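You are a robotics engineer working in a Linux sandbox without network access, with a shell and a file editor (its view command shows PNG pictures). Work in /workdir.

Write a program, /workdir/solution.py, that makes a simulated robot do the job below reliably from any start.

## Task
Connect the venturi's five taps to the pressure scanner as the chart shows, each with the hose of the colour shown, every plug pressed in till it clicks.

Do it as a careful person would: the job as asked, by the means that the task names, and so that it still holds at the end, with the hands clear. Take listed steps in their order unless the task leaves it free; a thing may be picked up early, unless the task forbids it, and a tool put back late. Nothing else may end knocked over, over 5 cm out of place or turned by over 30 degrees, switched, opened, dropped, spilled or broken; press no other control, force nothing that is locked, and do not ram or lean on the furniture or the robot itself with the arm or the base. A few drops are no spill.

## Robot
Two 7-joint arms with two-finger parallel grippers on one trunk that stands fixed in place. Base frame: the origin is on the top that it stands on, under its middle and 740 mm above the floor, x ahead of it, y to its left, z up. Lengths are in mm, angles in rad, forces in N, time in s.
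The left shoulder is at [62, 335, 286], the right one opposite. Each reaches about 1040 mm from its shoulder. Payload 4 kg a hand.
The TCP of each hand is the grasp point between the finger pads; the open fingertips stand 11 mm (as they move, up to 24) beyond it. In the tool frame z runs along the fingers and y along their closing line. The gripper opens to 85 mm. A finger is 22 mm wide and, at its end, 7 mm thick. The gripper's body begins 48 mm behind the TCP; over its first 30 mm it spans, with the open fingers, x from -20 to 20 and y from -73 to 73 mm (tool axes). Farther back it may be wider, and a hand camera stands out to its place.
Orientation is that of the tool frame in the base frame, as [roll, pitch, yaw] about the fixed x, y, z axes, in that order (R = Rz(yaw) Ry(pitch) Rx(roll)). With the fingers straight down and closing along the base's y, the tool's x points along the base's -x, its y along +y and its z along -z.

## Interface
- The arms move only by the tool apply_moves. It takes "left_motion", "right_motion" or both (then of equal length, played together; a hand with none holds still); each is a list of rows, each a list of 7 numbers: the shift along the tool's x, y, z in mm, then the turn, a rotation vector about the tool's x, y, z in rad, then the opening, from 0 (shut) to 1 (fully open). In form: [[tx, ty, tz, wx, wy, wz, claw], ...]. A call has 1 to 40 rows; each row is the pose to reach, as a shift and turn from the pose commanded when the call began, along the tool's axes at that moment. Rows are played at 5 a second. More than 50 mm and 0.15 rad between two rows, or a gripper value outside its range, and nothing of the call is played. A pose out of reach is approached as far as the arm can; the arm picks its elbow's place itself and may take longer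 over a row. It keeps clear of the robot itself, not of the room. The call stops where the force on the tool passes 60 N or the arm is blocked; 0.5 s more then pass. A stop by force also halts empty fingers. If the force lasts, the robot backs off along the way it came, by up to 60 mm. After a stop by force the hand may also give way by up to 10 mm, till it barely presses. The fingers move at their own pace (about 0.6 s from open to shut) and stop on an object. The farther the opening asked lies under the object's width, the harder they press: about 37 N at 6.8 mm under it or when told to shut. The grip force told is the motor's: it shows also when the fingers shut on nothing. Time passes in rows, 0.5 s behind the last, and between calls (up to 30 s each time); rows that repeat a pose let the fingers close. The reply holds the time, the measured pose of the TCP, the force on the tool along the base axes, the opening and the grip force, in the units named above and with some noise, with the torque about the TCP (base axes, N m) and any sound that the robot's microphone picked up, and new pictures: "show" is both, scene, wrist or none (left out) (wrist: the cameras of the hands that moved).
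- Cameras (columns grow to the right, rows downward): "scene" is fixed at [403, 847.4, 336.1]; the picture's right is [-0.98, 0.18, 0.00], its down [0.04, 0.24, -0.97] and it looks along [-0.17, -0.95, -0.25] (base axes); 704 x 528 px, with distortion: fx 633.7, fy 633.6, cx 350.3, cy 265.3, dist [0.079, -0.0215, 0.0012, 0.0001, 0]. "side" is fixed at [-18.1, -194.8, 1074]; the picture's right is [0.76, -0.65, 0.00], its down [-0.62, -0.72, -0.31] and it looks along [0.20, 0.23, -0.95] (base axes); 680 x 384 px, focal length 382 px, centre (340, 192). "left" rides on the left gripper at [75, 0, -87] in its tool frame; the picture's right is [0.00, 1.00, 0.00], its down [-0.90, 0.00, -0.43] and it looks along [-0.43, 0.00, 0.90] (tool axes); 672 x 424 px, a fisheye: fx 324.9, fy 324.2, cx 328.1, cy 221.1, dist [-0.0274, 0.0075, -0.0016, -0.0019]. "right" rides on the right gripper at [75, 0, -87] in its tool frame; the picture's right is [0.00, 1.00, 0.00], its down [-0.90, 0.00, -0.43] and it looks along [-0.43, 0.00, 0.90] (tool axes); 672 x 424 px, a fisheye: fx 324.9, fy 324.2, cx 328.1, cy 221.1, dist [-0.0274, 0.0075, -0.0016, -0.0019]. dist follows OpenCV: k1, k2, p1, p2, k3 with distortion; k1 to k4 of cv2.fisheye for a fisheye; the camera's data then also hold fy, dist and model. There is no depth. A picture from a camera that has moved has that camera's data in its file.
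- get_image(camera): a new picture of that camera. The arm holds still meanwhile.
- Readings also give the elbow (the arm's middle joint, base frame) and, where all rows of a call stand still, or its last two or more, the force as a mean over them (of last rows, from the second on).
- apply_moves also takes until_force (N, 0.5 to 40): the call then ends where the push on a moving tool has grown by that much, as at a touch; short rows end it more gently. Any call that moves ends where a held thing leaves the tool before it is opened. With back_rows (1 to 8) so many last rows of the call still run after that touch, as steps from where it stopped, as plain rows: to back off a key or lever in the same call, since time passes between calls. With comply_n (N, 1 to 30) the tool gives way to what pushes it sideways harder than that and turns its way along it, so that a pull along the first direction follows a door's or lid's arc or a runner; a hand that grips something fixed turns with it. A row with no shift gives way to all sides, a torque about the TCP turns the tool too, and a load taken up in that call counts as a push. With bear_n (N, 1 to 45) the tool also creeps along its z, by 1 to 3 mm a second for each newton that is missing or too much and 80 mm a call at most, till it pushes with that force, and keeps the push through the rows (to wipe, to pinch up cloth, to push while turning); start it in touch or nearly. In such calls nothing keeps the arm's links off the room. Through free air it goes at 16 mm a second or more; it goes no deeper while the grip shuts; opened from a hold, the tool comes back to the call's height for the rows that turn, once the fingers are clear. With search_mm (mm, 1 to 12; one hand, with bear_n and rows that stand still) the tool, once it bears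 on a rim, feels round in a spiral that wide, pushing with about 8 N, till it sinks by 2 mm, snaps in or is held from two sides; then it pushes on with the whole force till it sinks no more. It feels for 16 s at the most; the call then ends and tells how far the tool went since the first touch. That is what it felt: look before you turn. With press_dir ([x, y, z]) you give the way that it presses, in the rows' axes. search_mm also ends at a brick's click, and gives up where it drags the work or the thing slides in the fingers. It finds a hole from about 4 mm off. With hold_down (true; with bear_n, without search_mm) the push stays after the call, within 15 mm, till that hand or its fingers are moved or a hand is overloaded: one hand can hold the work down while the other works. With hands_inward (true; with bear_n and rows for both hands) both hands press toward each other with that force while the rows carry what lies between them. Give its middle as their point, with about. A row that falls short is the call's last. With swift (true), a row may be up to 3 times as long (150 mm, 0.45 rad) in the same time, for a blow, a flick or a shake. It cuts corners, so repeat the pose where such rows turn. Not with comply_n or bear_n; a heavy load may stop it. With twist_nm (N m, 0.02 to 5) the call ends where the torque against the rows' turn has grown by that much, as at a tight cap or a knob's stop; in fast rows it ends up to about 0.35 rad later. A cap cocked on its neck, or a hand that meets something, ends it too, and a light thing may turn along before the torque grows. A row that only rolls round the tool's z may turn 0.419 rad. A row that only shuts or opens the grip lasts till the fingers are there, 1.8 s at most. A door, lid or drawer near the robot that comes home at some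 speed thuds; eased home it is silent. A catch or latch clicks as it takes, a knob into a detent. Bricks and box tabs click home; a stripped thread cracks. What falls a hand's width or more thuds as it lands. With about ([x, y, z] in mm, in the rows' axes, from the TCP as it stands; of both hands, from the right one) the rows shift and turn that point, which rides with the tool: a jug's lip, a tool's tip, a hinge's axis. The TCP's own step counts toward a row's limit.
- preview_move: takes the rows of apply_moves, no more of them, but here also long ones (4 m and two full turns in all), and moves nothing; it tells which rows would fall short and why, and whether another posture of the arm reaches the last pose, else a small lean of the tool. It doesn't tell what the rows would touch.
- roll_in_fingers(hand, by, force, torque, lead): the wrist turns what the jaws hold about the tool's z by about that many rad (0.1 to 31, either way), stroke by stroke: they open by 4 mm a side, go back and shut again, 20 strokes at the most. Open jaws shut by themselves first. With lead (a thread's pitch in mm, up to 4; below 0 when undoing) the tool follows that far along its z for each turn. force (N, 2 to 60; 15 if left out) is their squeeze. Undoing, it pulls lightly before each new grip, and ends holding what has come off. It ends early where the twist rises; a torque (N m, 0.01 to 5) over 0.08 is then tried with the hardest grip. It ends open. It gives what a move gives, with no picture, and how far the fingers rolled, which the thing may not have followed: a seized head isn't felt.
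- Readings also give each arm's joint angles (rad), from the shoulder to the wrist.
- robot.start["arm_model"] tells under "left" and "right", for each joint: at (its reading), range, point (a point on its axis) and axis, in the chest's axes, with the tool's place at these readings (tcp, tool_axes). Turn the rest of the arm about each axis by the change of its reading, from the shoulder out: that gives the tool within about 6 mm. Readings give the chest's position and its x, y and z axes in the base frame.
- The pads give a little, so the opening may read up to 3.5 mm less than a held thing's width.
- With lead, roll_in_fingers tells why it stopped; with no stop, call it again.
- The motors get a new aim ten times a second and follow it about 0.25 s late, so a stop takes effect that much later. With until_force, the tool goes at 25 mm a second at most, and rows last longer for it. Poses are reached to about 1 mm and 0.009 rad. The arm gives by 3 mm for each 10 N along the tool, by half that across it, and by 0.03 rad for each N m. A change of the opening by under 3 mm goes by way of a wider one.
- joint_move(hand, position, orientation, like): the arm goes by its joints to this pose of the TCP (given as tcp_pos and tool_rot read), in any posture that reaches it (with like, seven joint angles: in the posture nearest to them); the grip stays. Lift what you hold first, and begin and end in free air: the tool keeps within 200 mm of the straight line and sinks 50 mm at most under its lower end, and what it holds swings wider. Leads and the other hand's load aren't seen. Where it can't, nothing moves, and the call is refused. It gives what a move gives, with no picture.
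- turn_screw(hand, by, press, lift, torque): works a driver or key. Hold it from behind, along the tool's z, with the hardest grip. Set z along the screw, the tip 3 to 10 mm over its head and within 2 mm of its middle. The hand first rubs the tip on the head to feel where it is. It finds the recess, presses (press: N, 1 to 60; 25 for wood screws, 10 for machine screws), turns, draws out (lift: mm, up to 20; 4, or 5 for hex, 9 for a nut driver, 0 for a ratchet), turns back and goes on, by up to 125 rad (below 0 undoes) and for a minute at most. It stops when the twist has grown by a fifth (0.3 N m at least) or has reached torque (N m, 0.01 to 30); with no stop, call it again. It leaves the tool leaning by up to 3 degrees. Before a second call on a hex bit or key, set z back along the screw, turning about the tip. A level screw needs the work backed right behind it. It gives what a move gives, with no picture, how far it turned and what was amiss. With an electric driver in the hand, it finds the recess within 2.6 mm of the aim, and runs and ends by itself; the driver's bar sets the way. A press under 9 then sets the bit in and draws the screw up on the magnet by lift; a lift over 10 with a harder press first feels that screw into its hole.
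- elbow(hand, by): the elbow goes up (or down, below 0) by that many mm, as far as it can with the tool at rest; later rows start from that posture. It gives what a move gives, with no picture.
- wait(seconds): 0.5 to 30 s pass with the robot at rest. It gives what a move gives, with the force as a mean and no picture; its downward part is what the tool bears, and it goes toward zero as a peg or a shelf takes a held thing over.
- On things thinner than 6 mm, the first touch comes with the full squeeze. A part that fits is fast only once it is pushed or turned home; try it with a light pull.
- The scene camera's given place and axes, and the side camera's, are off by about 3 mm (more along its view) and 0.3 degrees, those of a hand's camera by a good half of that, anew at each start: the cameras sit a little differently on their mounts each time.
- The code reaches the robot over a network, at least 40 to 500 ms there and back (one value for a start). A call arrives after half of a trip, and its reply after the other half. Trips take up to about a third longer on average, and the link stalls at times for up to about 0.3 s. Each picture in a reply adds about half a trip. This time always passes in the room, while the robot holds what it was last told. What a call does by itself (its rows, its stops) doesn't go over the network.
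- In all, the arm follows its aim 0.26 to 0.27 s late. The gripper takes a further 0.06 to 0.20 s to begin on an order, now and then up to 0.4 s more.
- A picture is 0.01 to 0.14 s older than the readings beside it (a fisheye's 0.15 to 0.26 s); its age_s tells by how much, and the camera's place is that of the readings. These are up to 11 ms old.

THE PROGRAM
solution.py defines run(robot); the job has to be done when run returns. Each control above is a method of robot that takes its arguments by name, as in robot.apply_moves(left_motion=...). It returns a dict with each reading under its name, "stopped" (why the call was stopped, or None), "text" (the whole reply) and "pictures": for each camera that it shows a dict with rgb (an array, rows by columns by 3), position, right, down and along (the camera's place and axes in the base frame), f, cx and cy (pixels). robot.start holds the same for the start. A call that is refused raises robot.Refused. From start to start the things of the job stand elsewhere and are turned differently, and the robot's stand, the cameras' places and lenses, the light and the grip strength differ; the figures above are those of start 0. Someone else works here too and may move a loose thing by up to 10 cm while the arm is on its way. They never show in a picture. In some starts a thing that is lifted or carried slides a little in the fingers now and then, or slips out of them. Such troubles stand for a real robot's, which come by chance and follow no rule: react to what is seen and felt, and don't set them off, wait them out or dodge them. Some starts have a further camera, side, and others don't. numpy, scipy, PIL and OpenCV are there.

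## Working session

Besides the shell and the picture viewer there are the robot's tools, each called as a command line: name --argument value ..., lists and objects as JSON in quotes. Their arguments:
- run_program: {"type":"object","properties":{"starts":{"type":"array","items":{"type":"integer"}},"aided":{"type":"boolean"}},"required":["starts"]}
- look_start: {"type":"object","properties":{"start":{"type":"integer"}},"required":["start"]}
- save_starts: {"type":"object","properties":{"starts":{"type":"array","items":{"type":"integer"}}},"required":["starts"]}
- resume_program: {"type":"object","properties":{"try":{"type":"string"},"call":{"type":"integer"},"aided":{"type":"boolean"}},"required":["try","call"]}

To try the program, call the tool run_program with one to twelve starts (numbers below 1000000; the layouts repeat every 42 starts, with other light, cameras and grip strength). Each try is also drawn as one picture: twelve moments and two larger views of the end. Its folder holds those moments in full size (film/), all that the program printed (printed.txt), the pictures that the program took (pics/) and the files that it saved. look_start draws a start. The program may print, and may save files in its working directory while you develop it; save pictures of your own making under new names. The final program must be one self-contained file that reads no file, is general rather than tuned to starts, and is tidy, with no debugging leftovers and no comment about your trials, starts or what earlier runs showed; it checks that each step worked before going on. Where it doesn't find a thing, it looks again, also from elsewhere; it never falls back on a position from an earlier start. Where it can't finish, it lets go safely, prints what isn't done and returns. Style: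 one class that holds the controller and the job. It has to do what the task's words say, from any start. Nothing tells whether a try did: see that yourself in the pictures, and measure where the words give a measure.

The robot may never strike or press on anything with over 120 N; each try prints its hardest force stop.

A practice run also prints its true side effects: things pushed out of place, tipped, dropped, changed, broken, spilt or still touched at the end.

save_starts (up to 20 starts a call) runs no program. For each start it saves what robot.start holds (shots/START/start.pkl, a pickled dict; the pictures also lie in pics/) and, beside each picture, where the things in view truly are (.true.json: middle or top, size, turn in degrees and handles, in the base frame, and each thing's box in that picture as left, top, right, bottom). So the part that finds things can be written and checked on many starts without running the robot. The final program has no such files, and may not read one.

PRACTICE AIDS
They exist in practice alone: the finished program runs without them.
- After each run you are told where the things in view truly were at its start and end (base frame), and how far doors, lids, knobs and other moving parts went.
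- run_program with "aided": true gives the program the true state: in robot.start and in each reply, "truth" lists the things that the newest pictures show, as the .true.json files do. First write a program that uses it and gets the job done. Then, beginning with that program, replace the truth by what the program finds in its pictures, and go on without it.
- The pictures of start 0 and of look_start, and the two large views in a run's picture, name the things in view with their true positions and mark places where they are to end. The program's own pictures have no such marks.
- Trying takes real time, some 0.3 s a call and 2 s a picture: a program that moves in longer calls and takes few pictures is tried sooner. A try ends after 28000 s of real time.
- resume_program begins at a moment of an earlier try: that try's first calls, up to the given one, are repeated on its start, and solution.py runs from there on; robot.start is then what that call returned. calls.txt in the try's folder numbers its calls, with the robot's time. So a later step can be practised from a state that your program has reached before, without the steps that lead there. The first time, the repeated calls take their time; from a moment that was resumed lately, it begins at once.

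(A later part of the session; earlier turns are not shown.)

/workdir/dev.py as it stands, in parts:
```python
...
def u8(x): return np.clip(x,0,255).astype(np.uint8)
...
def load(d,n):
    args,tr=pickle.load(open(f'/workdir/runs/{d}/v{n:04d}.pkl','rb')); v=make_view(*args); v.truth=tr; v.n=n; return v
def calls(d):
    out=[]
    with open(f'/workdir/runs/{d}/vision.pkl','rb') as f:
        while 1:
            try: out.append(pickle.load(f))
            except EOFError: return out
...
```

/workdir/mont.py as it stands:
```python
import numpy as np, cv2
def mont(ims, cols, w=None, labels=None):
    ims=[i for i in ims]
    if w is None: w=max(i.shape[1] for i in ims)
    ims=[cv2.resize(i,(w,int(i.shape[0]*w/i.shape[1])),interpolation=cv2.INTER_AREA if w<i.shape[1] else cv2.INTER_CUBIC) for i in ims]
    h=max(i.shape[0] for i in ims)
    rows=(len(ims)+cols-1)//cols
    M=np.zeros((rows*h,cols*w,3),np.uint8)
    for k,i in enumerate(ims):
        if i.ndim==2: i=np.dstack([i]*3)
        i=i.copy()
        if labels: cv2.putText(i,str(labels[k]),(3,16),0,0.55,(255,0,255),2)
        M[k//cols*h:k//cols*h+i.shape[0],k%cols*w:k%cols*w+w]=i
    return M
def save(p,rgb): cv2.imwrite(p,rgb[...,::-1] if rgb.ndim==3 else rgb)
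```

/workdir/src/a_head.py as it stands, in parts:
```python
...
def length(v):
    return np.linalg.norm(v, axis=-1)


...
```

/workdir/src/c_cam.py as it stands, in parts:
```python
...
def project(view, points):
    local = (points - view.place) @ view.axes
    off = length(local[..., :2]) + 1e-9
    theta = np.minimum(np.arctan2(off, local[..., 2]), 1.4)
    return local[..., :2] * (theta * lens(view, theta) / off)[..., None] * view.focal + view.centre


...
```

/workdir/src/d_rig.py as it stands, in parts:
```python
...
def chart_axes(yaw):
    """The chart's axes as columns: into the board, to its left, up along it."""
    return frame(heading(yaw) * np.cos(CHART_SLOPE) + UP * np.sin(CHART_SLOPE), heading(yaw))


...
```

```bash
cd /workdir && python3 - <<'E'
from dev import *
ims=[u8(load('011_start2',n).rgb)[...,::-1] for n in (116,129)]
for c in calls('011_start3'):
    if c[0]=='lying_plugs': 
        ims.append(u8(load('011_start3',c[1][0][1]).rgb)[...,::-1]); print(c[1],[vars(p) for p in c[2]])
        if len(ims)==4: break
cv2.imwrite('tmp/a.png',mont(ims,2,672))
E
sed -n 164,171p runs/011_start2/log.txt | cut -c1-200; grep -n -A22 '^>> pick \[red' runs/011_start3/log.txt | head -30 | cut -c1-420
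```

```text
[('view', 33), 'red'] [{'centre': array([540.69, -46.62,   7.95]), 'axis': array([ 0.97, -0.25, -0.01]), 'score': np.float32(0.863826)}, {'centre': array([330.76,   5.98,   7.96]), 'axis': array([-0.97,  0.23, -0.  ]), 'score': np.float32(0.84937346)}]
[('view', 36), 'red'] [{'centre': array([540.89, -45.64,   7.95]), 'axis': array([ 0.97, -0.24, -0.  ]), 'score': np.float32(0.9176331)}, {'centre': array([331.15,   6.83,   7.93]), 'axis': array([-0.97,  0.24, -0.01]), 'score': np.float32(0.88134205)}]
#130 291s apply r [383.7 -54.6  48.9] F[ 1. -1.  0.] w25.0   
#131 293s apply r [384.2 -51.5  39.5] F[-0.  1.  1.] w25.0 {'until_force': 8} STOP stopped in row 6 (right hand): the force on the tool changed by as much as was asked; the commanded pose now lies on 
#132 295s apply r [384.2 -51.7  39.5] F[ 0. -1.  2.] w25.0   
#133 297s apply r [383.9 -52.2  99.8] F[ 0. -0. -0.] w25.0   
white hose: the fingers missed the plug
>> withdraw []
#134 300s apply r [385.6 -51.9 250.1] F[-0.  0. -0.] w25.0   
#135 301s apply r [385.5 -51.9 249.7] F[-1.  0.  0.] w85.4   
29:>> pick [red]
30-#31 71s joint r [ 330.5 -196.   337.1] F[-0. -1.  0.] w85.1   
31-#32 72s wait   
32-  = lying_plugs [{hand=right n=33} red] -> [{centre=[540.69 -46.62   7.95] axis=[ 0.97 -0.25 -0.01] score=0.86} {centre=[330.76   5.98   7.96] axis=[-0.97  0.23 -0.  ] score=0.85}] (0.3s)
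33-  = finger_room [{hand=right n=33} {centre=[540.69 -46.62   7.95] axis=[ 0.97 -0.25 -0.01] score=0.86}] -> [40.00 0.00] (0.0s)
34-  = finger_room [{hand=right n=33} {centre=[330.76   5.98   7.96] axis=[-0.97  0.23 -0.  ] score=0.85}] -> [40.00 0.00] (0.0s)
35-#34 77s joint r [ 399.3 -156.7  337.8] F[ 0. -0.  0.] w85.1   
36-#35 78s wait   
37-  = lying_plugs [{hand=right n=36} red] -> [{centre=[540.89 -45.64   7.95] axis=[ 0.97 -0.24 -0.  ] score=0.92} {centre=[331.15   6.83   7.93] axis=[-0.97  0.24 -0.01] score=0.88}] (0.3s)
38-  = finger_room [{hand=right n=36} {centre=[540.89 -45.64   7.95] axis=[ 0.97 -0.24 -0.  ] score=0.92}] -> [40.00 0.00] (0.0s)
39-  = finger_room [{hand=right n=36} {centre=[331.15   6.83   7.93] axis=[-0.97  0.24 -0.01] score=0.88}] -> [40.00 0.00] (0.0s)
40-#37 81s joint r [ 235.5 -107.8  336.4] F[ 0. -0.  0.] w85.1   
41-#38 82s wait   
42-  = lying_plugs [{hand=right n=39} red] -> [{centre=[331.33   6.4    7.92] axis=[-0.97  0.24 -0.  ] score=0.89} {centre=[541.35 -46.09   7.95] axis=[ 0.97 -0.24 -0.01] score=0.79}] (0.3s)
43-  = finger_room [{hand=right n=39} {centre=[331.33   6.4    7.92] axis=[-0.97  0.24 -0.  ] score=0.89}] -> [40.00 0.00] (0.0s)
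44-  = finger_room [{hand=right n=39} {centre=[541.35 -46.09   7.95] axis=[ 0.97 -0.24 -0.01] score=0.79}] -> [40.00 0.00] (0.0s)
45-#40 86s joint r [ 290.7 -348.8  336.1] F[-0. -1. -0.] w85.1   
46-#41 87s wait   
47-  = lying_plugs [{hand=right n=42} red] -> [{centre=[331.78   7.33   7.94] axis=[-0.98  0.21 -0.  ] score=0.83}] (0.2s)
48-  = finger_room [{hand=right n=42} {centre=[331.78   7.33   7.94] axis=[-0.98  0.21 -0.  ] score=0.83}] -> [40.00 0.00] (0.0s)
49-#43 89s joint r [ 319.5 -421.5  373.2] F[-1. -0.  0.] w85.1   
50-#44 92s joint r [ 330.1 -511.5  380.1] F[-0.  0.  0.] w85.1   
51-#45 94s joint l [238.8 179.4 337. ] F[-0.  0.  0.] w85.1   
--
62:>> pick [red]
63-#51 102s joint l [330.5 511.5 380.3] F[0. 0. 0.] w85.1   
64-#52 104s joint r [ 249.9 -201.1  335.6] F[-0.  1.  0.] w85.1   
65-#53 105s wait   
66-  = lying_plugs [{hand=right n=54} red] -> [{centre=[331.29   6.65   7.91] axis=[-0.97  0.25  0.  ] score=0.88}] (0.2s)
67-  = finger_room [{hand=right n=54} {centre=[331.29   6.65   7.91] axis=[-0.97  0.25  0.  ] score=0.88}] -> [40.00 0.00] (0.0s)
```

View /workdir/tmp/a.png

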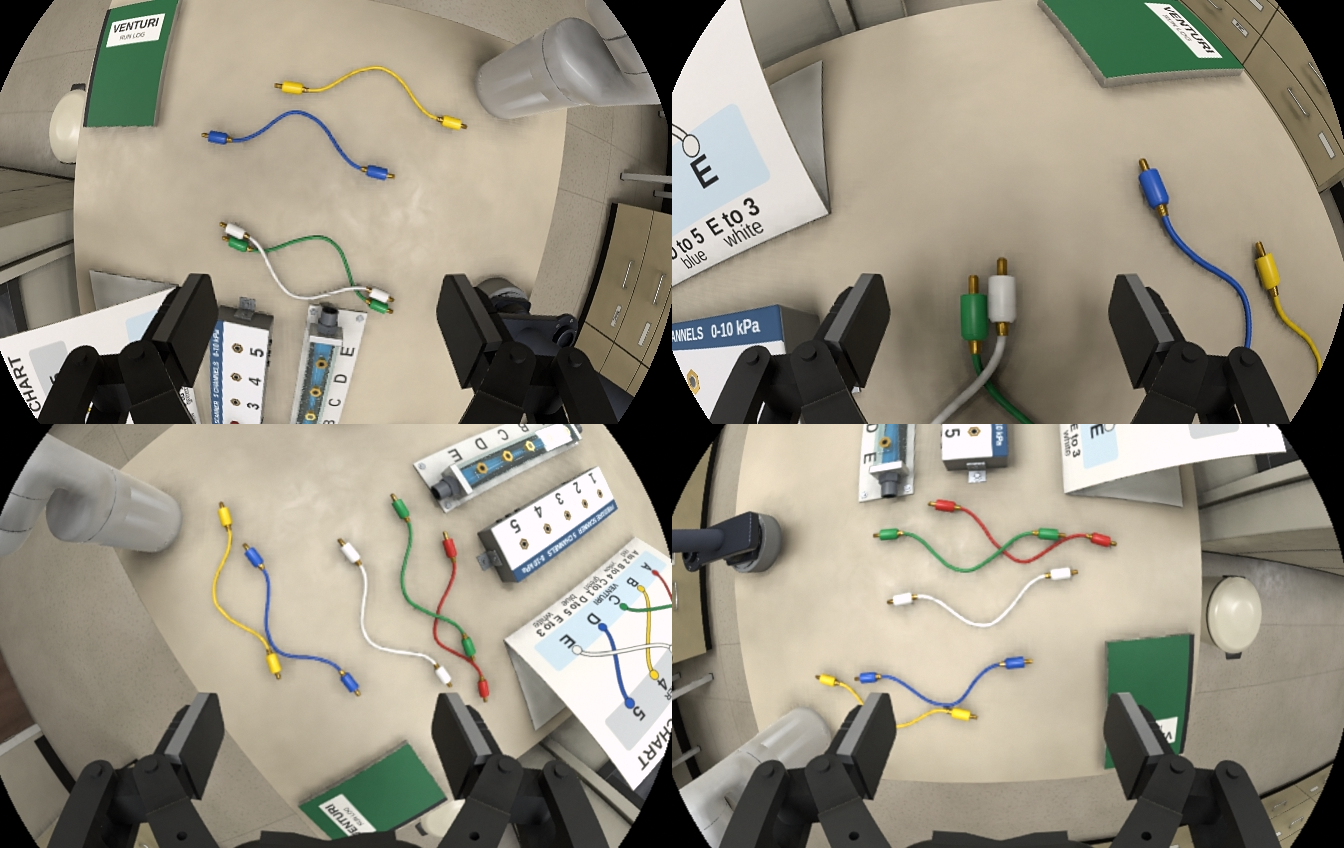

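```bash
cd /workdir && for s in 0 6 12; do grep -B14 -m1 'green hose: no clear' runs/011_start$s/log.txt | cut -c1-170 | grep -v height_of; echo; done; grep -B26 -A3 -m1 'heard: pop' runs/011_start6/log.txt | cut -c1-420
```

```text
  = held_plug [{hand=right n=244} yellow {centre=[ 4.73  0.41 21.37] axis=[0.61 0.01 0.8 ] score=0.79}] -> {centre=[ 5.15  0.41 20.57] axis=[0.6  0.01 0.8 ] score=0.80} (
#245 540s apply r [201.1 258.3  98.4] F[-0. -1.  0.] w15.5   
#246 543s apply r [200.9 257.9  88.2] F[-0.  0.  0.] w15.5 {'until_force': 6} STOP stopped in row 13 (right hand): the force on the tool changed by as much as was asked; 
#247 552s apply r [201.2 255.6  82.4] F[2. 1. 0.] w15.5 {'bear_n': 16} STOP stopped in row 10 (right hand): it sank and bears again, or is held from two sides; the comman
#248 554s apply l [327.9 148.1  81.5] F[0. 0. 1.] w30.3 r [201.2 255.6  82.4] F[-1. -1.  0.] w30.4   
#249 556s apply l [340.8 105.5 141.5] F[-0. -0. -0.] w30.3 r [180.6 215.8 142.2] F[-0. -0. -0.] w30.4   
>> withdraw []
#250 558s apply l [340.7 105.  250. ] F[0. 0. 0.] w30.3 r [180.2 215.  249.8] F[-1. -0. -0.] w30.4   
#251 559s apply l [340.7 105.  249.8] F[ 0. -0.  0.] w85.1 r [180.1 215.  249.5] F[ 0. -1.  0.] w84.8   
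>> pick [green]
#252 562s joint l [405.2 317.1 315.5] F[ 1. -1.  0.] w85.1   
#253 565s joint l [329.8 512.2 379.8] F[-0.  1. -0.] w85.1   
green hose: no clear way for the right arm

  = held_plug [{hand=right n=212} yellow {centre=[ 5.51 -0.08 21.36] axis=[ 0.59 -0.    0.81] score=0.81}] -> {centre=[ 5.87 -0.08 20.93] axis=[ 0.58 -0.    0.82] score=0
#213 450s apply r [201.3 258.5  98.7] F[-0.  0. -0.] w16.1   
#214 454s apply r [201.7 257.7  89.7] F[1. 1. 0.] w16.1 {'until_force': 6} STOP stopped in row 12 (right hand): the force on the tool changed by as much as was asked; the
#215 464s apply r [201.3 258.1  84. ] F[ 1. -0. -1.] w15.7 {'bear_n': 16} STOP stopped in row 10 (right hand): it sank and bears again, or is held from two sides; the com
#216 466s apply l [331.2 142.2  77.9] F[ 0. -0.  0.] w29.6 r [201.5 258.   84.8] F[0. 1. 0.] w29.7   
#217 468s apply l [351.5 100.7 137.8] F[-0. -0. -0.] w29.6 r [183.5 216.8 145. ] F[ 0.  0. -1.] w29.7   
>> withdraw []
#218 470s apply l [352.  100.3 254.6] F[ 0.  1. -0.] w29.6 r [183.4 216.4 251.6] F[-1. -0.  0.] w29.7   
#219 471s apply l [352.  100.4 254.3] F[ 0. -0. -1.] w85.3 r [183.  216.5 251.2] F[-0. -1.  0.] w85.1   
>> pick [green]
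#220 474s joint l [412.6 319.6 319.9] F[ 1.  1. -0.] w85.3   
#221 476s joint l [330.1 511.5 379.6] F[ 0. -0.  0.] w85.3   
green hose: no clear way for the right arm

  = held_plug [{hand=right n=188} yellow {centre=[ 5.71 -0.15 21.4 ] axis=[0.56 0.02 0.83] score=0.81}] -> {centre=[ 6.21 -0.2  20.46] axis=[0.55 0.02 0.83] score=0.81} (
#189 422s apply r [202.  258.9  98.5] F[ 1.  0. -0.] w15.6   
#190 425s apply r [203.2 258.9  90.5] F[0. 1. 0.] w15.6 {'until_force': 6} STOP stopped in row 11 (right hand): the force on the tool changed by as much as was asked; the
#191 440s apply r [202.3 256.8  83.7] F[ 0.  1. -2.] w15.6 {'bear_n': 16} STOP stopped in row 10 (right hand): it sank and bears again, or is held from two sides; the com
#192 441s apply l [332.4 139.8  75.5] F[-1. -1.  1.] w30.5 r [202.1 256.7  84.5] F[-0. -0. -1.] w29.6   
#193 443s apply l [352.8 100.  136.6] F[0. 1. 0.] w30.5 r [190.6 214.1 145. ] F[ 0. -1.  1.] w29.6   
>> withdraw []
#194 446s apply l [352.7 100.6 250.1] F[ 1. -1.  1.] w30.5 r [190.3 213.  250.3] F[ 0. -1. -0.] w29.6   
#195 447s apply l [352.7 100.5 249.8] F[ 0. -0. -0.] w84.8 r [190.2 213.  250. ] F[ 0. -0. -0.] w85.5   
>> pick [green]
#196 450s joint l [413.3 319.9 318.5] F[ 0. -0. -0.] w84.8   
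#197 452s joint l [330.1 511.3 380.1] F[0. 0. 0.] w84.8   
green hose: no clear way for the right arm

#59 120s apply l [399.5 -87.  198.2] F[ 0. -0.  1.] w85.0   
  = hanging_plug [{hand=left n=60} red {centre=[401.27 -90.42 178.15] axis=[ 0.16  0.23 -0.96] score=0.92} 15] -> {centre=[401.17 -89.72 178.48] axis=[ 0.16  0.21 -0.96] score=0.94} (0.1s)
#61 121s apply l [400.5 -86.  198.3] F[-0.  0.  0.] w85.0   
#62 122s apply l [400.5 -86.  198.1] F[-1. -0.  0.] w15.9   
  = held_plug [{hand=left n=63} red {centre=[ 5.27  0.   19.51] axis=[0.59 0.   0.81]}] -> {centre=[ 5.57  0.38 21.32] axis=[0.58 0.02 0.82] score=0.92} (0.2s)
>> plug_in [red]
  = plan_carry [{cost=6.79 socket={right:[325.17 264.94  48.5 ] left:[205.18 320.33  50.17]} lean={right:285.00 left:45.00} yaw=96.00 spot=[400. -90. 180.]}] -> {left:45.00 right:292.50} (0.1s)
#64 129s apply l [211.2 326.7 199.3] F[ 1.  0. -0.] w15.9 r [331.9 248.4 196.7] F[0. 0. 0.] w16.2   
#65 131s apply l [209.9 324.7 113.6] F[-0.  0. -1.] w15.9 r [331.4 248.9 109. ] F[-0. -0.  0.] w16.2   
>> press_in [red left]
  = held_plug [{hand=left n=66} red {centre=[ 5.57  0.38 21.32] axis=[0.58 0.02 0.82] score=0.92}] -> {centre=[ 5.93  0.34 20.41] axis=[0.59 0.01 0.81] score=0.93} (0.1s)
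#67 133s apply l [209.  325.1  99.1] F[-0.  1. -0.] w15.9   
#68 136s apply l [210.1 325.   88.4] F[-0.  1. -3.] w15.9 {'until_force': 6} STOP stopped in row 12 (left hand): the force on the tool changed by as much as was asked; the commanded pose now lies on the row's line, as far along as the tool go 
  = height_of [left] -> 5.22 (0.0s)
#69 143s apply l [211.7 323.8  86. ] F[-0.  0. -1.] w15.9 {'bear_n': 16} STOP stopped in row 10 (left hand): it sank and bears again, or is held from two sides; the commanded pose is now the measured one ['the left tool went since the first touch: [1.3, -1.2, -1.9]']
  = height_of [left] -> 2.98 (0.0s)
#70 146s apply l [211.4 324.3  82.5] F[ 0.  1. -0.] w15.7 {'until_force': 14} STOP stopped in row 11 (left hand): the force on the tool changed by as much as was asked; the commanded pose now lies on the row's line, as far along as the tool go ['heard: snap']
>> press_in [red right]
  = held_plug [{hand=right n=71} red {centre=[-0.72 -0.03 25.38] axis=[0.68 0.   0.73] score=0.96}] -> {centre=[-0.97 -0.12 25.45] axis=[ 0.71 -0.02  0.71] score=0.90} (0.1s)
#72 148s apply r [331.7 247.7  94.1] F[-1. -0.  1.] w16.2   
#73 151s apply r [331.8 247.8  84.4] F[ 1. -0.  1.] w16.2 {'until_force': 6} STOP stopped in row 12 (right hand): the force on the tool changed by as much as was asked; the commanded pose now lies on the row's line, as far along as the tool g 
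  = height_of [right] -> 5.63 (0.0s)
#74 168s apply r [331.5 245.7  78.2] F[10.  9.  5.] w16.2 {'bear_n': 16}  ['the right tool went since the first touch: [-0.7, -2.0, -6.1]']
  = height_of [right] -> -0.44 (0.0s)
#75 171s apply r [330.9 245.9  76.4] F[ 8.  5. 15.] w16.2 {'until_force': 14}  ['heard: snap']
#76 173s apply l [211.3 324.2  82.3] F[ 1. -0. -2.] w29.9 r [331.  246.   76.4] F[-0.  0. -1.] w30.0   
#77 175s apply l [244.  354.  142.5] F[-0.  0. -1.] w29.9 r [341.  200.7 122.5] F[-0. -0. -1.] w30.0   ['heard: pop']
>> withdraw []
#78 178s apply l [244.4 354.4 250.7] F[-1. -1. -1.] w29.9 r [342.7 202.  244. ] F[1. 0. 0.] w30.0   ['heard: thud']
#79 179s apply l [244.4 354.4 250.5] F[-1.  0.  1.] w85.4 r [342.8 202.  243.7] F[0. 0. 0.] w85.0   
```

```bash
cd /workdir && ls runs/011_start6/film runs/011_start3/film | tr '\n' ' '; grep -B24 -A3 -m1 'heard: pop' runs/011_start3/log.txt | grep -v held_plug | sed 's/STOP stopped.*go \|STOP stopped.*measured one/STOP/' | cut -c1-260; python3 - <<'E'
from dev import *
ims=[u8(load('011_start6',n).rgb)[...,::-1] for n in (66,71)]+[u8(load('011_start3',n).rgb)[...,::-1] for n in (457,467)]
cv2.imwrite('tmp/a.png',mont(ims,2,672))
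E
```

```text
runs/011_start3/film: 00_0s.png 01_47s.png 02_92s.png 03_135s.png 04_192s.png 05_268s.png 06_336s.png 07_467s.png 08_661s.png 09_820s.png 10_963s.png 11_1101s.png  runs/011_start6/film: 00_0s.png 01_22s.png 02_53s.png 03_76s.png 04_102s.png 05_123s.png 06_178s.png 07_210s.png 08_272s.png 09_331s.png 10_413s.png 11_477s.png #456 916s apply l [259.6 328.3 114.7] F[ 1. -1. -1.] w16.2 r [387.8 257.5 110.4] F[-0.  1.  1.] w15.9   
>> press_in [red left]
#458 918s apply l [258.  327.4  99. ] F[0. 0. 0.] w16.2   
#459 921s apply l [259.1 326.9  87.9] F[ 0.  0. -2.] w16.2 {'until_force': 6} STOP
  = height_of [left] -> 5.15 (0.0s)
#460 928s apply l [261.  325.7  86.2] F[-1.  1.  0.] w15.7 {'bear_n': 16} STOP ['the left tool went since the first touch: [1.8, -1.3, -1.1]']
  = height_of [left] -> 3.52 (0.0s)
#461 930s apply l [260.9 325.9  84.6] F[-1.  1. -5.] w15.7 {'until_force': 14} STOP stopped in row 8 (left hand): the force on the tool changed by as much as was asked; the commanded pose now lies on the row's line, as far along as the tool got 
#462 932s apply l [259.6 327.6 108.4] F[ 1. -1. -0.] w15.7   
#464 933s apply l [258.9 326.7  99.8] F[-1.  1. -0.] w15.7   
#465 936s apply l [258.9 326.7  87.8] F[ 0.  0. -1.] w15.7 {'until_force': 6} STOP
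  = height_of [left] -> 5.24 (0.0s)
#466 945s apply l [259.2 327.1  82.1] F[ 0. -0.  0.] w15.7 {'bear_n': 16} STOP ['the left tool went since the first touch: [0.2, 0.6, -5.6]', 'heard: snap']
  = height_of [left] -> -0.34 (0.0s)
>> press_in [red right]
#468 947s apply r [388.  257.8  94.8] F[ 0. -1.  0.] w15.9   
#469 950s apply r [389.4 257.   89. ] F[ 0.  0. -0.] w15.9 {'until_force': 6} STOP stopped in row 12 (right hand): the force on the tool changed by as much as was asked; the commanded pose now lies on the row's line, as far along as the tool g 
  = height_of [right] -> 10.14 (0.0s)
#470 953s apply r [390.3 257.1  77.8] F[0. 0. 0.] w15.9 {'bear_n': 16} STOP ['the right tool went since the first touch: [0.8, 0.2, -8.0]', 'heard: snap']
  = height_of [right] -> -0.19 (0.0s)
#471 955s apply l [259.  326.8  81.5] F[ 0. -2. -3.] w29.1 r [390.3 257.1  77.8] F[ 1. -1.  0.] w30.0   
#472 957s apply l [281.5 364.  141.1] F[ 1. -5. -5.] w28.8 r [412.7 245.2 138.9] F[ 0.  0. -0.] w30.0   ['heard: pop']
>> withdraw []
#473 959s apply l [283.2 365.1 232.3] F[ 0.  1. -0.] w29.9 r [410.7 243.7 226.4] F[ 0.  1. -0.] w30.0   ['right hand out of reach, approached as far as the arm can: row 5 (row 5: joint 4 at its end (1 is at the shoulder); short by 4.0 mm and 0.0 rad)', 'heard:
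#474 960s apply l [283.2 364.9 232. ] F[-0. -0. -0.] w85.2 r [411.5 243.2 225.8] F[-0. -0.  0.] w85.1   
```

View /workdir/tmp/a.png

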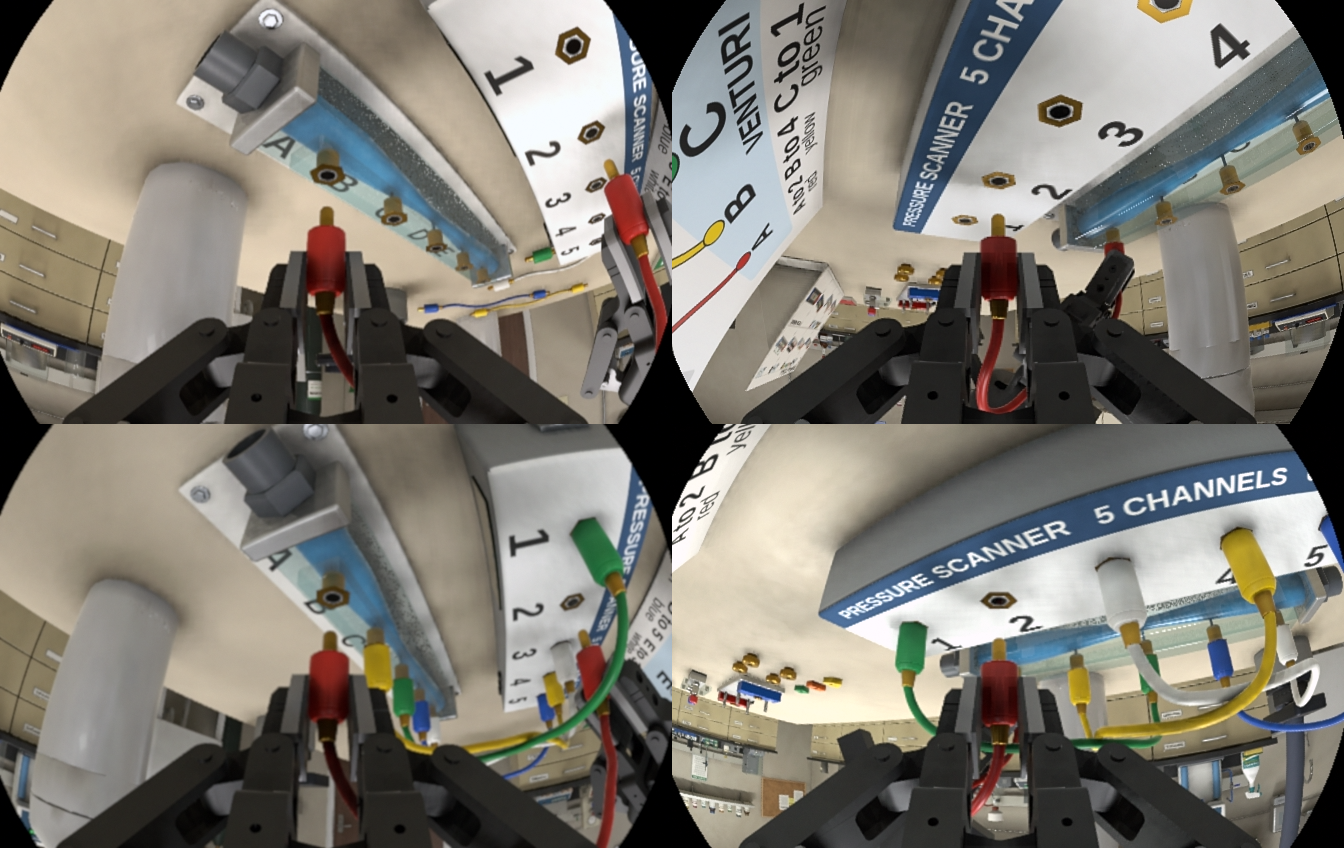

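```bash
cd /workdir && cat > st1.py <<'E'
import re,sys,glob,numpy as np
num=lambda s:np.array([float(x) for x in s.split()])
H=[]
for d in sorted(glob.glob(f'runs/{sys.argv[1]}_start*'),key=lambda s:int(s.split('start')[1])):
    L=open(d+'/log.txt').read().split('>> plug_in [')[1:]
    for b in L:
        col=b[:b.index(']')]; b=b.split('>> pick')[0].split('>> inspect')[0]
        m=re.search(r'plan_carry .*?socket=\{(\w+):\[(.*?)\] (\w+):\[(.*?)\]\}.*-> \{left:(\S+) right:(\S+?)\}',b)
        if not m: continue
        s={m[1]:num(m[2]),m[3]:num(m[4])}; le={'left':float(m[5]),'right':float(m[6])}
        o=[]
        for h,k in (('left','right'),('right','left')):
            v=s[k]-s[h]; a=(le[h]-np.degrees(np.arctan2(v[1],v[0]))+180)%360-180
            p=b.split(f'>> press_in [{col} {h}]')
            hs=re.findall(r'height_of \[%s\] -> (\S+)'%h,b)
            o.append(f"{h[0]} {s[h][0]:.0f},{s[h][1]:.0f} lean {le[h]:.0f} rel {a:.0f} h={hs[0] if hs else ''}"); H+=[float(hs[0])] if hs else []
        print(d[9:],col,*o,'POP' if 'pop' in b else '','REACH' if 'out of reach' in b else '',sep=' | ')
print(np.sort(H).round(1))
E
python3 st1.py 011
```

```text
start0 | red | l 205,320 lean 30 rel 55 h=6.13 | r 325,265 lean 315 rel 160 h=5.69 |  | 
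start0 | white | l 325,210 lean 315 rel 93 h=7.15 | r 205,100 lean 180 rel 138 h=7.36 |  | 
start0 | yellow | l 325,155 lean 285 rel 148 h=5.09 | r 205,265 lean 240 rel -77 h=5.79 |  | 
start2 | red | l 255,320 lean 82 rel 107 h=5.49 | r 375,265 lean 315 rel 160 h=5.99 |  | 
start2 | yellow | l 375,155 lean 45 rel -92 h=4.83 | r 255,265 lean 225 rel -92 h=10.70 |  | 
start2 | blue | l 255,155 lean 232 rel -103 h=5.74 | r 375,100 lean 315 rel 160 h=5.88 |  | 
start3 | white | l 375,210 lean 45 rel -177 h=12.29 | r 255,100 lean 165 rel 123 h=6.43 |  | 
start3 | yellow | l 255,265 lean 38 rel 80 h=5.31 | r 375,155 lean 315 rel 178 h=5.44 |  | 
start3 | green | l 375,320 lean 75 rel -147 h=4.14 | r 255,210 lean 210 rel 168 h=6.15 |  | 
start3 | blue | l 375,100 lean -8 rel -163 h=5.34 | r 255,155 lean 180 rel -155 h=5.82 |  | 
start3 | red | l 255,320 lean 60 rel 85 h=5.15 | r 375,265 lean 330 rel 175 h=10.14 | POP | REACH
start4 | red | l 375,215 lean 60 rel -95 h=5.83 | r 255,270 lean 225 rel -110 h=4.76 |  | 
start4 | white | l 255,50 lean 225 rel -177 h=5.62 | r 375,160 lean 278 rel 55 h=12.34 |  | 
start4 | yellow | l 375,105 lean 300 rel 163 h=5.55 | r 255,215 lean 232 rel -85 h=11.17 |  | 
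start4 | green | l 375,270 lean 75 rel -147 h=5.48 | r 255,160 lean 195 rel 153 h=5.54 |  | 
start4 | blue | l 255,105 lean 195 rel -140 h=5.70 | r 375,50 lean 315 rel 160 h=4.99 |  | 
start5 | red | l 255,270 lean 75 rel 100 h=5.93 | r 375,215 lean 300 rel 145 h=5.25 |  | 
start5 | white | l 255,50 lean 225 rel -177 h=6.50 | r 375,160 lean 285 rel 63 h=13.34 |  | 
start5 | yellow | l 375,105 lean 315 rel 178 h=5.48 | r 255,215 lean 232 rel -85 h=5.74 |  | 
start5 | blue | l 375,50 lean 315 rel 160 h=5.41 | r 255,105 lean 180 rel -155 h=10.10 |  | REACH
start5 | green | l 375,270 lean 75 rel -147 h=5.46 | r 255,160 lean 180 rel 138 h=5.59 |  | 
start6 | red | l 205,320 lean 45 rel 70 h=5.22 | r 325,265 lean 292 rel 137 h=5.63 | POP | 
start6 | white | l 325,210 lean 292 rel 70 h=12.35 | r 205,100 lean 180 rel 138 h=6.78 |  | 
start6 | yellow | l 325,155 lean 292 rel 155 h=5.25 | r 205,265 lean 248 rel -70 h=6.12 |  | 
start7 | red | l 205,320 lean 75 rel 100 h=5.34 | r 325,265 lean 300 rel 145 h=4.61 |  | 
start7 | white | l 325,210 lean 285 rel 63 h=8.27 | r 205,100 lean 180 rel 138 h=10.63 |  | 
start7 | yellow | l 205,265 lean 255 rel -62 h=5.53 | r 325,155 lean 292 rel 155 h=4.46 |  | 
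start7 | green | l 325,320 lean 75 rel -147 h=4.76 | r 205,210 lean 195 rel 153 h=4.21 |  | 
start7 | blue | l 325,100 lean 308 rel 152 h=4.75 | r 205,155 lean 188 rel -148 h=5.25 |  | 
start8 | red | l 325,265 lean -8 rel -163 h=4.61 | r 205,320 lean 270 rel -65 h=5.87 |  | 
start8 | white | l 325,210 lean 338 rel 115 h=12.48 | r 205,100 lean 180 rel 137 h=11.29 |  | 
start8 | yellow | l 325,155 lean 352 rel -145 h=4.85 | r 205,265 lean 255 rel -63 h=10.91 |  | 
start8 | green | l 325,320 lean 45 rel -178 h=5.26 | r 205,210 lean 195 rel 152 h=5.16 |  | 
start8 | blue | l 325,100 lean 352 rel -163 h=5.50 | r 205,155 lean 180 rel -155 h=6.12 |  | 
start9 | red | l 375,215 lean 60 rel -95 h=5.31 | r 255,270 lean 225 rel -110 h=5.94 |  | 
start9 | white | l 375,160 lean 308 rel 85 h=7.68 | r 255,50 lean 165 rel 122 h=5.85 |  | 
start9 | yellow | l 375,105 lean 308 rel 170 h=5.64 | r 255,215 lean 232 rel -85 h=5.48 |  | 
start9 | blue | l 375,50 lean 308 rel 152 h=5.25 | r 255,105 lean 180 rel -155 h=4.93 |  | REACH
start9 | green | l 375,270 lean 75 rel -148 h=5.93 | r 255,160 lean 180 rel 137 h=5.29 |  | 
start10 | red | l 205,320 lean 52 rel 77 h=10.00 | r 325,265 lean 322 rel 167 h=4.53 |  | 
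start10 | white | l 205,100 lean 255 rel -147 h=13.79 | r 325,210 lean 330 rel 108 h=10.31 |  | 
start10 | yellow | l 325,155 lean 345 rel -152 h=5.23 | r 205,265 lean 255 rel -62 h=5.61 |  | 
start10 | green | l 325,320 lean 45 rel -177 h=5.37 | r 205,210 lean 195 rel 153 h=5.39 |  | 
start10 | blue | l 325,100 lean 322 rel 167 h=5.37 | r 205,155 lean 188 rel -148 h=5.23 |  | REACH
start11 | yellow | l 375,55 lean 52 rel -85 h=5.41 | r 255,165 lean 188 rel -130 h=5.52 |  | 
start11 | blue | l 255,55 lean 202 rel -133 h=5.65 | r 375,-0 lean 292 rel 137 h=5.38 |  | 
start11 | white | l 375,110 lean 45 rel -177 h=10.50 | r 255,0 lean 308 rel -95 h=11.77 |  | 
start11 | red | l 375,165 lean 52 rel -103 h=5.20 | r 255,220 lean 195 rel -140 h=5.09 |  | 
start11 | green | l 375,220 lean 75 rel -147 h=5.49 | r 255,110 lean 180 rel 138 h=5.18 |  | 
start12 | red | l 205,320 lean 75 rel 100 h=5.77 | r 325,265 lean 330 rel 175 h=8.14 |  | 
start12 | white | l 325,210 lean 315 rel 92 h=10.86 | r 205,100 lean 180 rel 137 h=6.11 |  | 
start12 | yellow | l 325,155 lean 300 rel 162 h=5.47 | r 205,265 lean 255 rel -63 h=6.64 |  | 
[ 4.1  4.2  4.5  4.5  4.6  4.6  4.8  4.8  4.8  4.8  4.8  4.9  5.   5.1
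  5.1  5.2  5.2  5.2  5.2  5.2  5.2  5.2  5.2  5.2  5.2  5.2  5.3  5.3
  5.3  5.3  5.3  5.3  5.4  5.4  5.4  5.4  5.4  5.4  5.4  5.5  5.5  5.5
  5.5  5.5  5.5  5.5  5.5  5.5  5.5  5.5  5.6  5.6  5.6  5.6  5.6  5.6
  5.6  5.7  5.7  5.7  5.7  5.8  5.8  5.8  5.8  5.8  5.9  5.9  5.9  5.9
  5.9  6.   6.1  6.1  6.1  6.1  6.2  6.4  6.5  6.6  6.8  7.2  7.4  7.7
  8.1  8.3 10.  10.1 10.1 10.3 10.5 10.6 10.7 10.9 10.9 11.2 11.3 11.8
 12.3 12.3 12.4 12.5 13.3 13.8]
```

```bash
cd /workdir && cat > st2.py <<'E'
from dev import *
# prints when non-hose things or untouched hoses moved
for d in sorted(glob.glob(f'runs/{sys.argv[1]}_start*'),key=lambda s:int(s.split('start')[1])):
    last={}
    for f in sorted(glob.glob(d+'/v0*.pkl')):
        tr=pickle.load(open(f,'rb'))[1]
        for t in tr:
            if t['name'] in ('hose chart','venturi logbook'):
                c=np.array(t['centre']); k=t['name']
                if k in last and length(c-last[k][0])>1.5: print(d,k,last[k],'->',c,f[-8:-4])
                last[k]=c,f[-8:-4]
E
python3 st2.py 011; python3 - <<'E'
from dev import *
ims=[];lab=[]
for d,lo,hi in (('011_start4',332,395),('011_start5',403,520)):
    cs=[c for c in calls(d) if c[0]=='hanging_plug' and lo<c[1][0][1]<hi]
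    print([(c[1][0][1],c[2] and round(float(c[2].score),2)) for c in cs])
E
```

```text
runs/011_start4 hose chart (array([551., 233., 133.]), '0240') -> [545. 187. 133.] 0280
[(338, None), (340, None), (342, None), (347, None), (349, None), (351, None), (357, None), (359, None), (361, None), (366, None), (368, None), (370, None), (376, None), (378, None), (380, None), (390, 0.88), (392, 0.88), (394, 0.94)]
[(412, 0.45), (414, 0.48), (416, 0.56), (418, 0.58), (420, 0.59), (422, 0.59), (424, 0.61), (426, 0.57), (428, None), (436, None), (438, 0.65), (440, 0.47), (442, 0.52), (444, 0.57), (446, None), (510, 0.5), (512, 0.51), (514, 0.51), (516, None)]
```

```bash
cd /workdir && cat > seg.sh <<'E'
#!/bin/bash
# seg.sh run from to [width]
awk -v a=$2 -v b=$3 '/^#[0-9]+ /{n=substr($1,2)+0} n>=a&&n<=b' runs/$1/log.txt | sed -E 's/STOP stopped in row [0-9]+ \([a-z]+ hand\): the force on the tool changed[^[]*/TOUCH /; s/; the commanded pose is now the measured one//; s/^  = ([a-z_]+) .* -> / = \1 /; s/  +/ /g; s/\([0-9.]+s\)$//' | cut -c1-${4:-200}
E
chmod +x seg.sh; ./seg.sh 011_start4 244 281 | grep -v finger_room;  python3 - <<'E'
from dev import *
ims=[u8(load('011_start4',n).rgb)[...,::-1] for n in (338,347,390)]+[u8(load('011_start5',n).rgb)[...,::-1] for n in (412,428,510)]
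cv2.imwrite('tmp/a.png',mont(ims,3,520))
E
```

```text
#244 542s apply l [378.4 278.5 82.1] F[-0. 0. -1.] w29.7 r [237.4 154.4 77.9] F[ 1. -0. -1.] w30.0 
#245 544s apply l [389.9 320.5 143.1] F[ 0. -1. -0.] w29.7 r [227.4 151.8 138.2] F[ 0. -1. 1.] w30.0 
>> withdraw []
#246 546s apply l [390.7 321.8 249.2] F[ 0. 0. -1.] w29.7 r [227.7 149.4 251.1] F[-0. 0. -1.] w30.0 
#247 548s apply l [390.8 321.8 249.1] F[ 0. 1. -0.] w85.3 r [227.8 149.3 250.6] F[1. 1. 1.] w85.3 
>> pick [blue]
#248 550s joint l [329.9 512.1 380.4] F[-1. 0. 1.] w85.3 
#249 554s joint r [300.7 -63.8 317.4] F[ 0. -0. -0.] w85.3 
#250 558s joint r [ 240.5 -169.5 337.3] F[ 0. -0. -0.] w85.3 
#251 559s wait 
 = lying_plugs [{centre=[ 299.87 -272.73 7.96] axis=[-0.94 -0.34 0. ] score=0.90} {centre=[ 503.29 -199.93 7.98] axis=[0.94 0.33 0. ] score=0.86}] 
 = plan_pick {plug={centre=[ 503.29 -199.93 7.98] axis=[0.94 0.33 0. ] score=0.86 opening=40.00 cost=0.00} hand=left grip={centre=[-0.63 0. 25.05] axis=[0.67 0. 0.74]} lean=[0. 0. 1.] costs=[1.5 0.43 
#253 562s joint r [ 339. -306.4 360.3] F[0. 0. 1.] w85.3 
#254 565s joint r [ 330. -511.6 380.3] F[ 0. -1. -0.] w85.3 
#255 568s joint l [458.8 259.1 382.8] F[ 0. 1. -1.] w85.3 
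#256 571s joint l [ 486. -206. 164.5] F[-0. -1. -1.] w85.3 
 = plug_near {centre=[ 502.58 -201.1 7.59] axis=[0.94 0.34 0.01] score=0.89} 
#258 573s apply l [ 487.5 -208.3 85.9] F[ 0. -0. 0.] w85.3 
 = plug_near {centre=[ 503.09 -201.02 7.56] axis=[0.94 0.34 0.01] score=0.91} 
#260 575s apply l [ 486.2 -207.2 50.6] F[ 0. 0. -0.] w40.3 
#261 578s apply l [ 485.4 -206.6 24.4] F[ 0. 0. -0.] w40.3 {'until_force': 8} 
#262 579s apply l [ 485.4 -206.6 24.4] F[ 0. -0. -1.] w16.1 
 = held_plug {centre=[ 0.1 0.41 24.65] axis=[ 0.68 -0. 0.73] score=0.94} 
#264 584s apply l [ 486.3 -206.7 304.7] F[-0. 0. -0.] w16.1 
>> take_other_end [blue left]
 = held_plug {centre=[ 0.37 0.38 24.2 ] axis=[0.68 0. 0.74] score=0.90} 
 = plan_meeting {cost=5.65 socket={left:[254.98 104.85 50.61] right:[375.04 49.78 48.81]} lean={left:195.00 right:315.00} yaw=336.00 spot=[ 240. -110. 180.]} 
#266 590s joint l [ 469. -176.8 387.6] F[-0. 0. 0.] w16.1 
#267 593s joint l [ 448.1 -134.6 461.8] F[-0. 1. -1.] w16.1 
#268 596s joint l [ 301.2 -164.5 343.5] F[-0. 0. 0.] w16.1 
#269 598s joint l [ 147.2 -130.1 349.6] F[0. 1. 1.] w16.1 
#270 600s joint r [ 397. -339.3 266.8] F[ 0. -0. -1.] w85.3 
#271 603s joint r [ 346.7 -157.2 231.8] F[-1. 0. 0.] w85.3 
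 = hanging_plug {centre=[221.57 -43.64 171.88] axis=[-0.1 0.08 -0.99] score=0.79} 
#273 604s wait 
 = hanging_plug {centre=[222.72 -44.67 172.27] axis=[-0.1 0.08 -0.99] score=0.79} 
#275 608s apply l [ 163.1 -195.1 355.9] F[-0. -0. -1.] w16.1 
 = hanging_plug {centre=[ 248.29 -118.51 181.22] axis=[-0.17 0.12 -0.98] score=0.82} 
#277 609s wait 
 = hanging_plug {centre=[ 247.32 -117.07 181.7 ] axis=[-0.18 0.13 -0.98] score=0.80} 
#279 611s apply r [ 298.1 -139.7 212.6] F[ 2. 0. -1.] w85.3 
 = hanging_plug {centre=[ 245.27 -115.94 180.47] axis=[-0.15 0.12 -0.98] score=0.83} 
#281 613s apply r [ 254.9 -120.1 198. ] F[-1. 0. 0.] w85.3 
 = hanging_plug {centre=[ 245.72 -116.31 180.69] axis=[-0.16 0.12 -0.98] score=0.84} 
```

View /workdir/tmp/a.png

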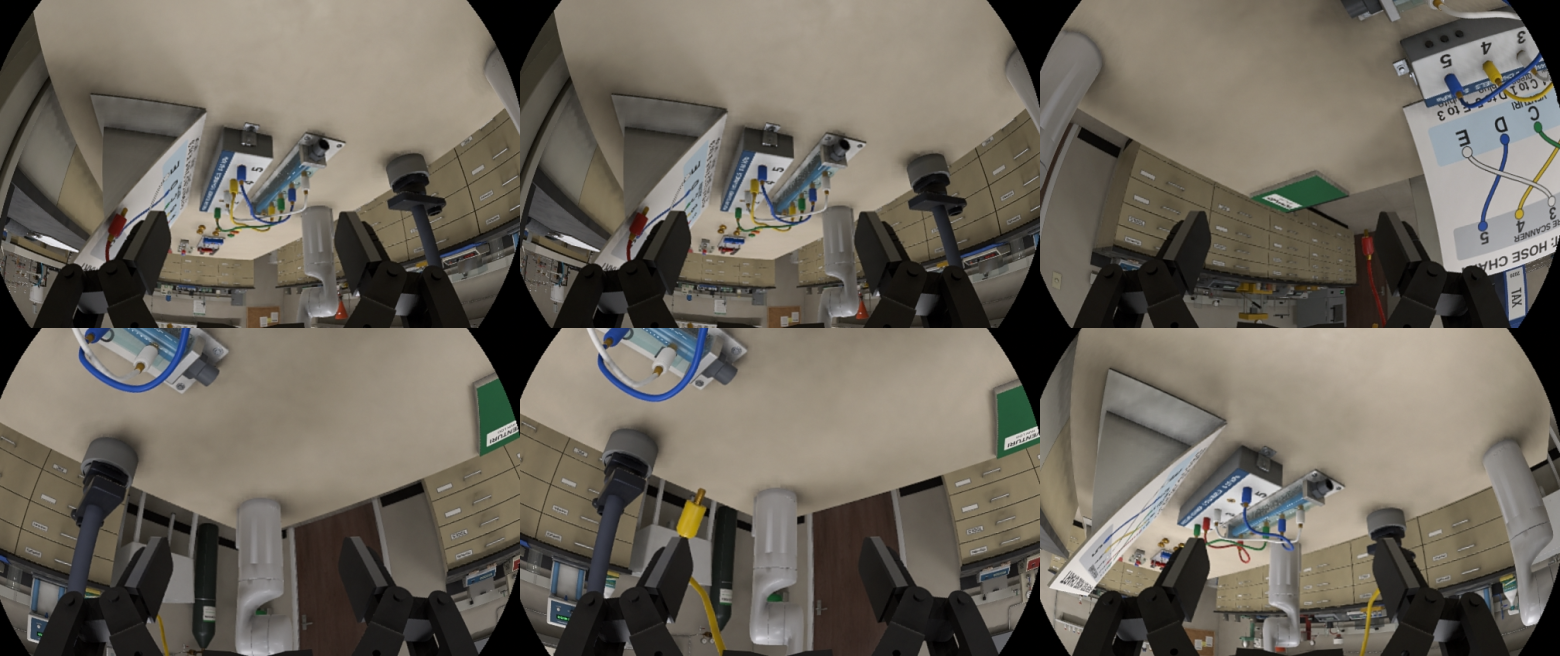

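```bash
cd /workdir && python3 - <<'E'
from dev import *
d='011_start4'
foot,yaw=[c for c in calls(d) if c[0]=='read_chart'][0][2][:2]; print(foot,yaw)
A=chart_axes(yaw); t=np.linspace(0,1,30)[:,None]
P=np.vstack([foot+(np.array(a)*(1-t)+np.array(b)*t)@A.T for a,b in (([0,-210,0],[0,210,0]),([0,-210,0],[0,-210,300]),([0,210,0],[0,210,300]),([0,-210,300],[0,210,300]))])
ims=[];ns=(240,252,257,259,265,272)
for n in ns:
    v=load(d,n); im=u8(v.rgb)[...,::-1].copy()
    for p in project(v,P): cv2.circle(im,p.astype(int).tolist(),2,(255,0,255),-1)
    ims.append(im)
cv2.imwrite('tmp/a.png',mont(ims,3,520,ns))
E
```

```text
[453. 241.   0.] -5.0
```

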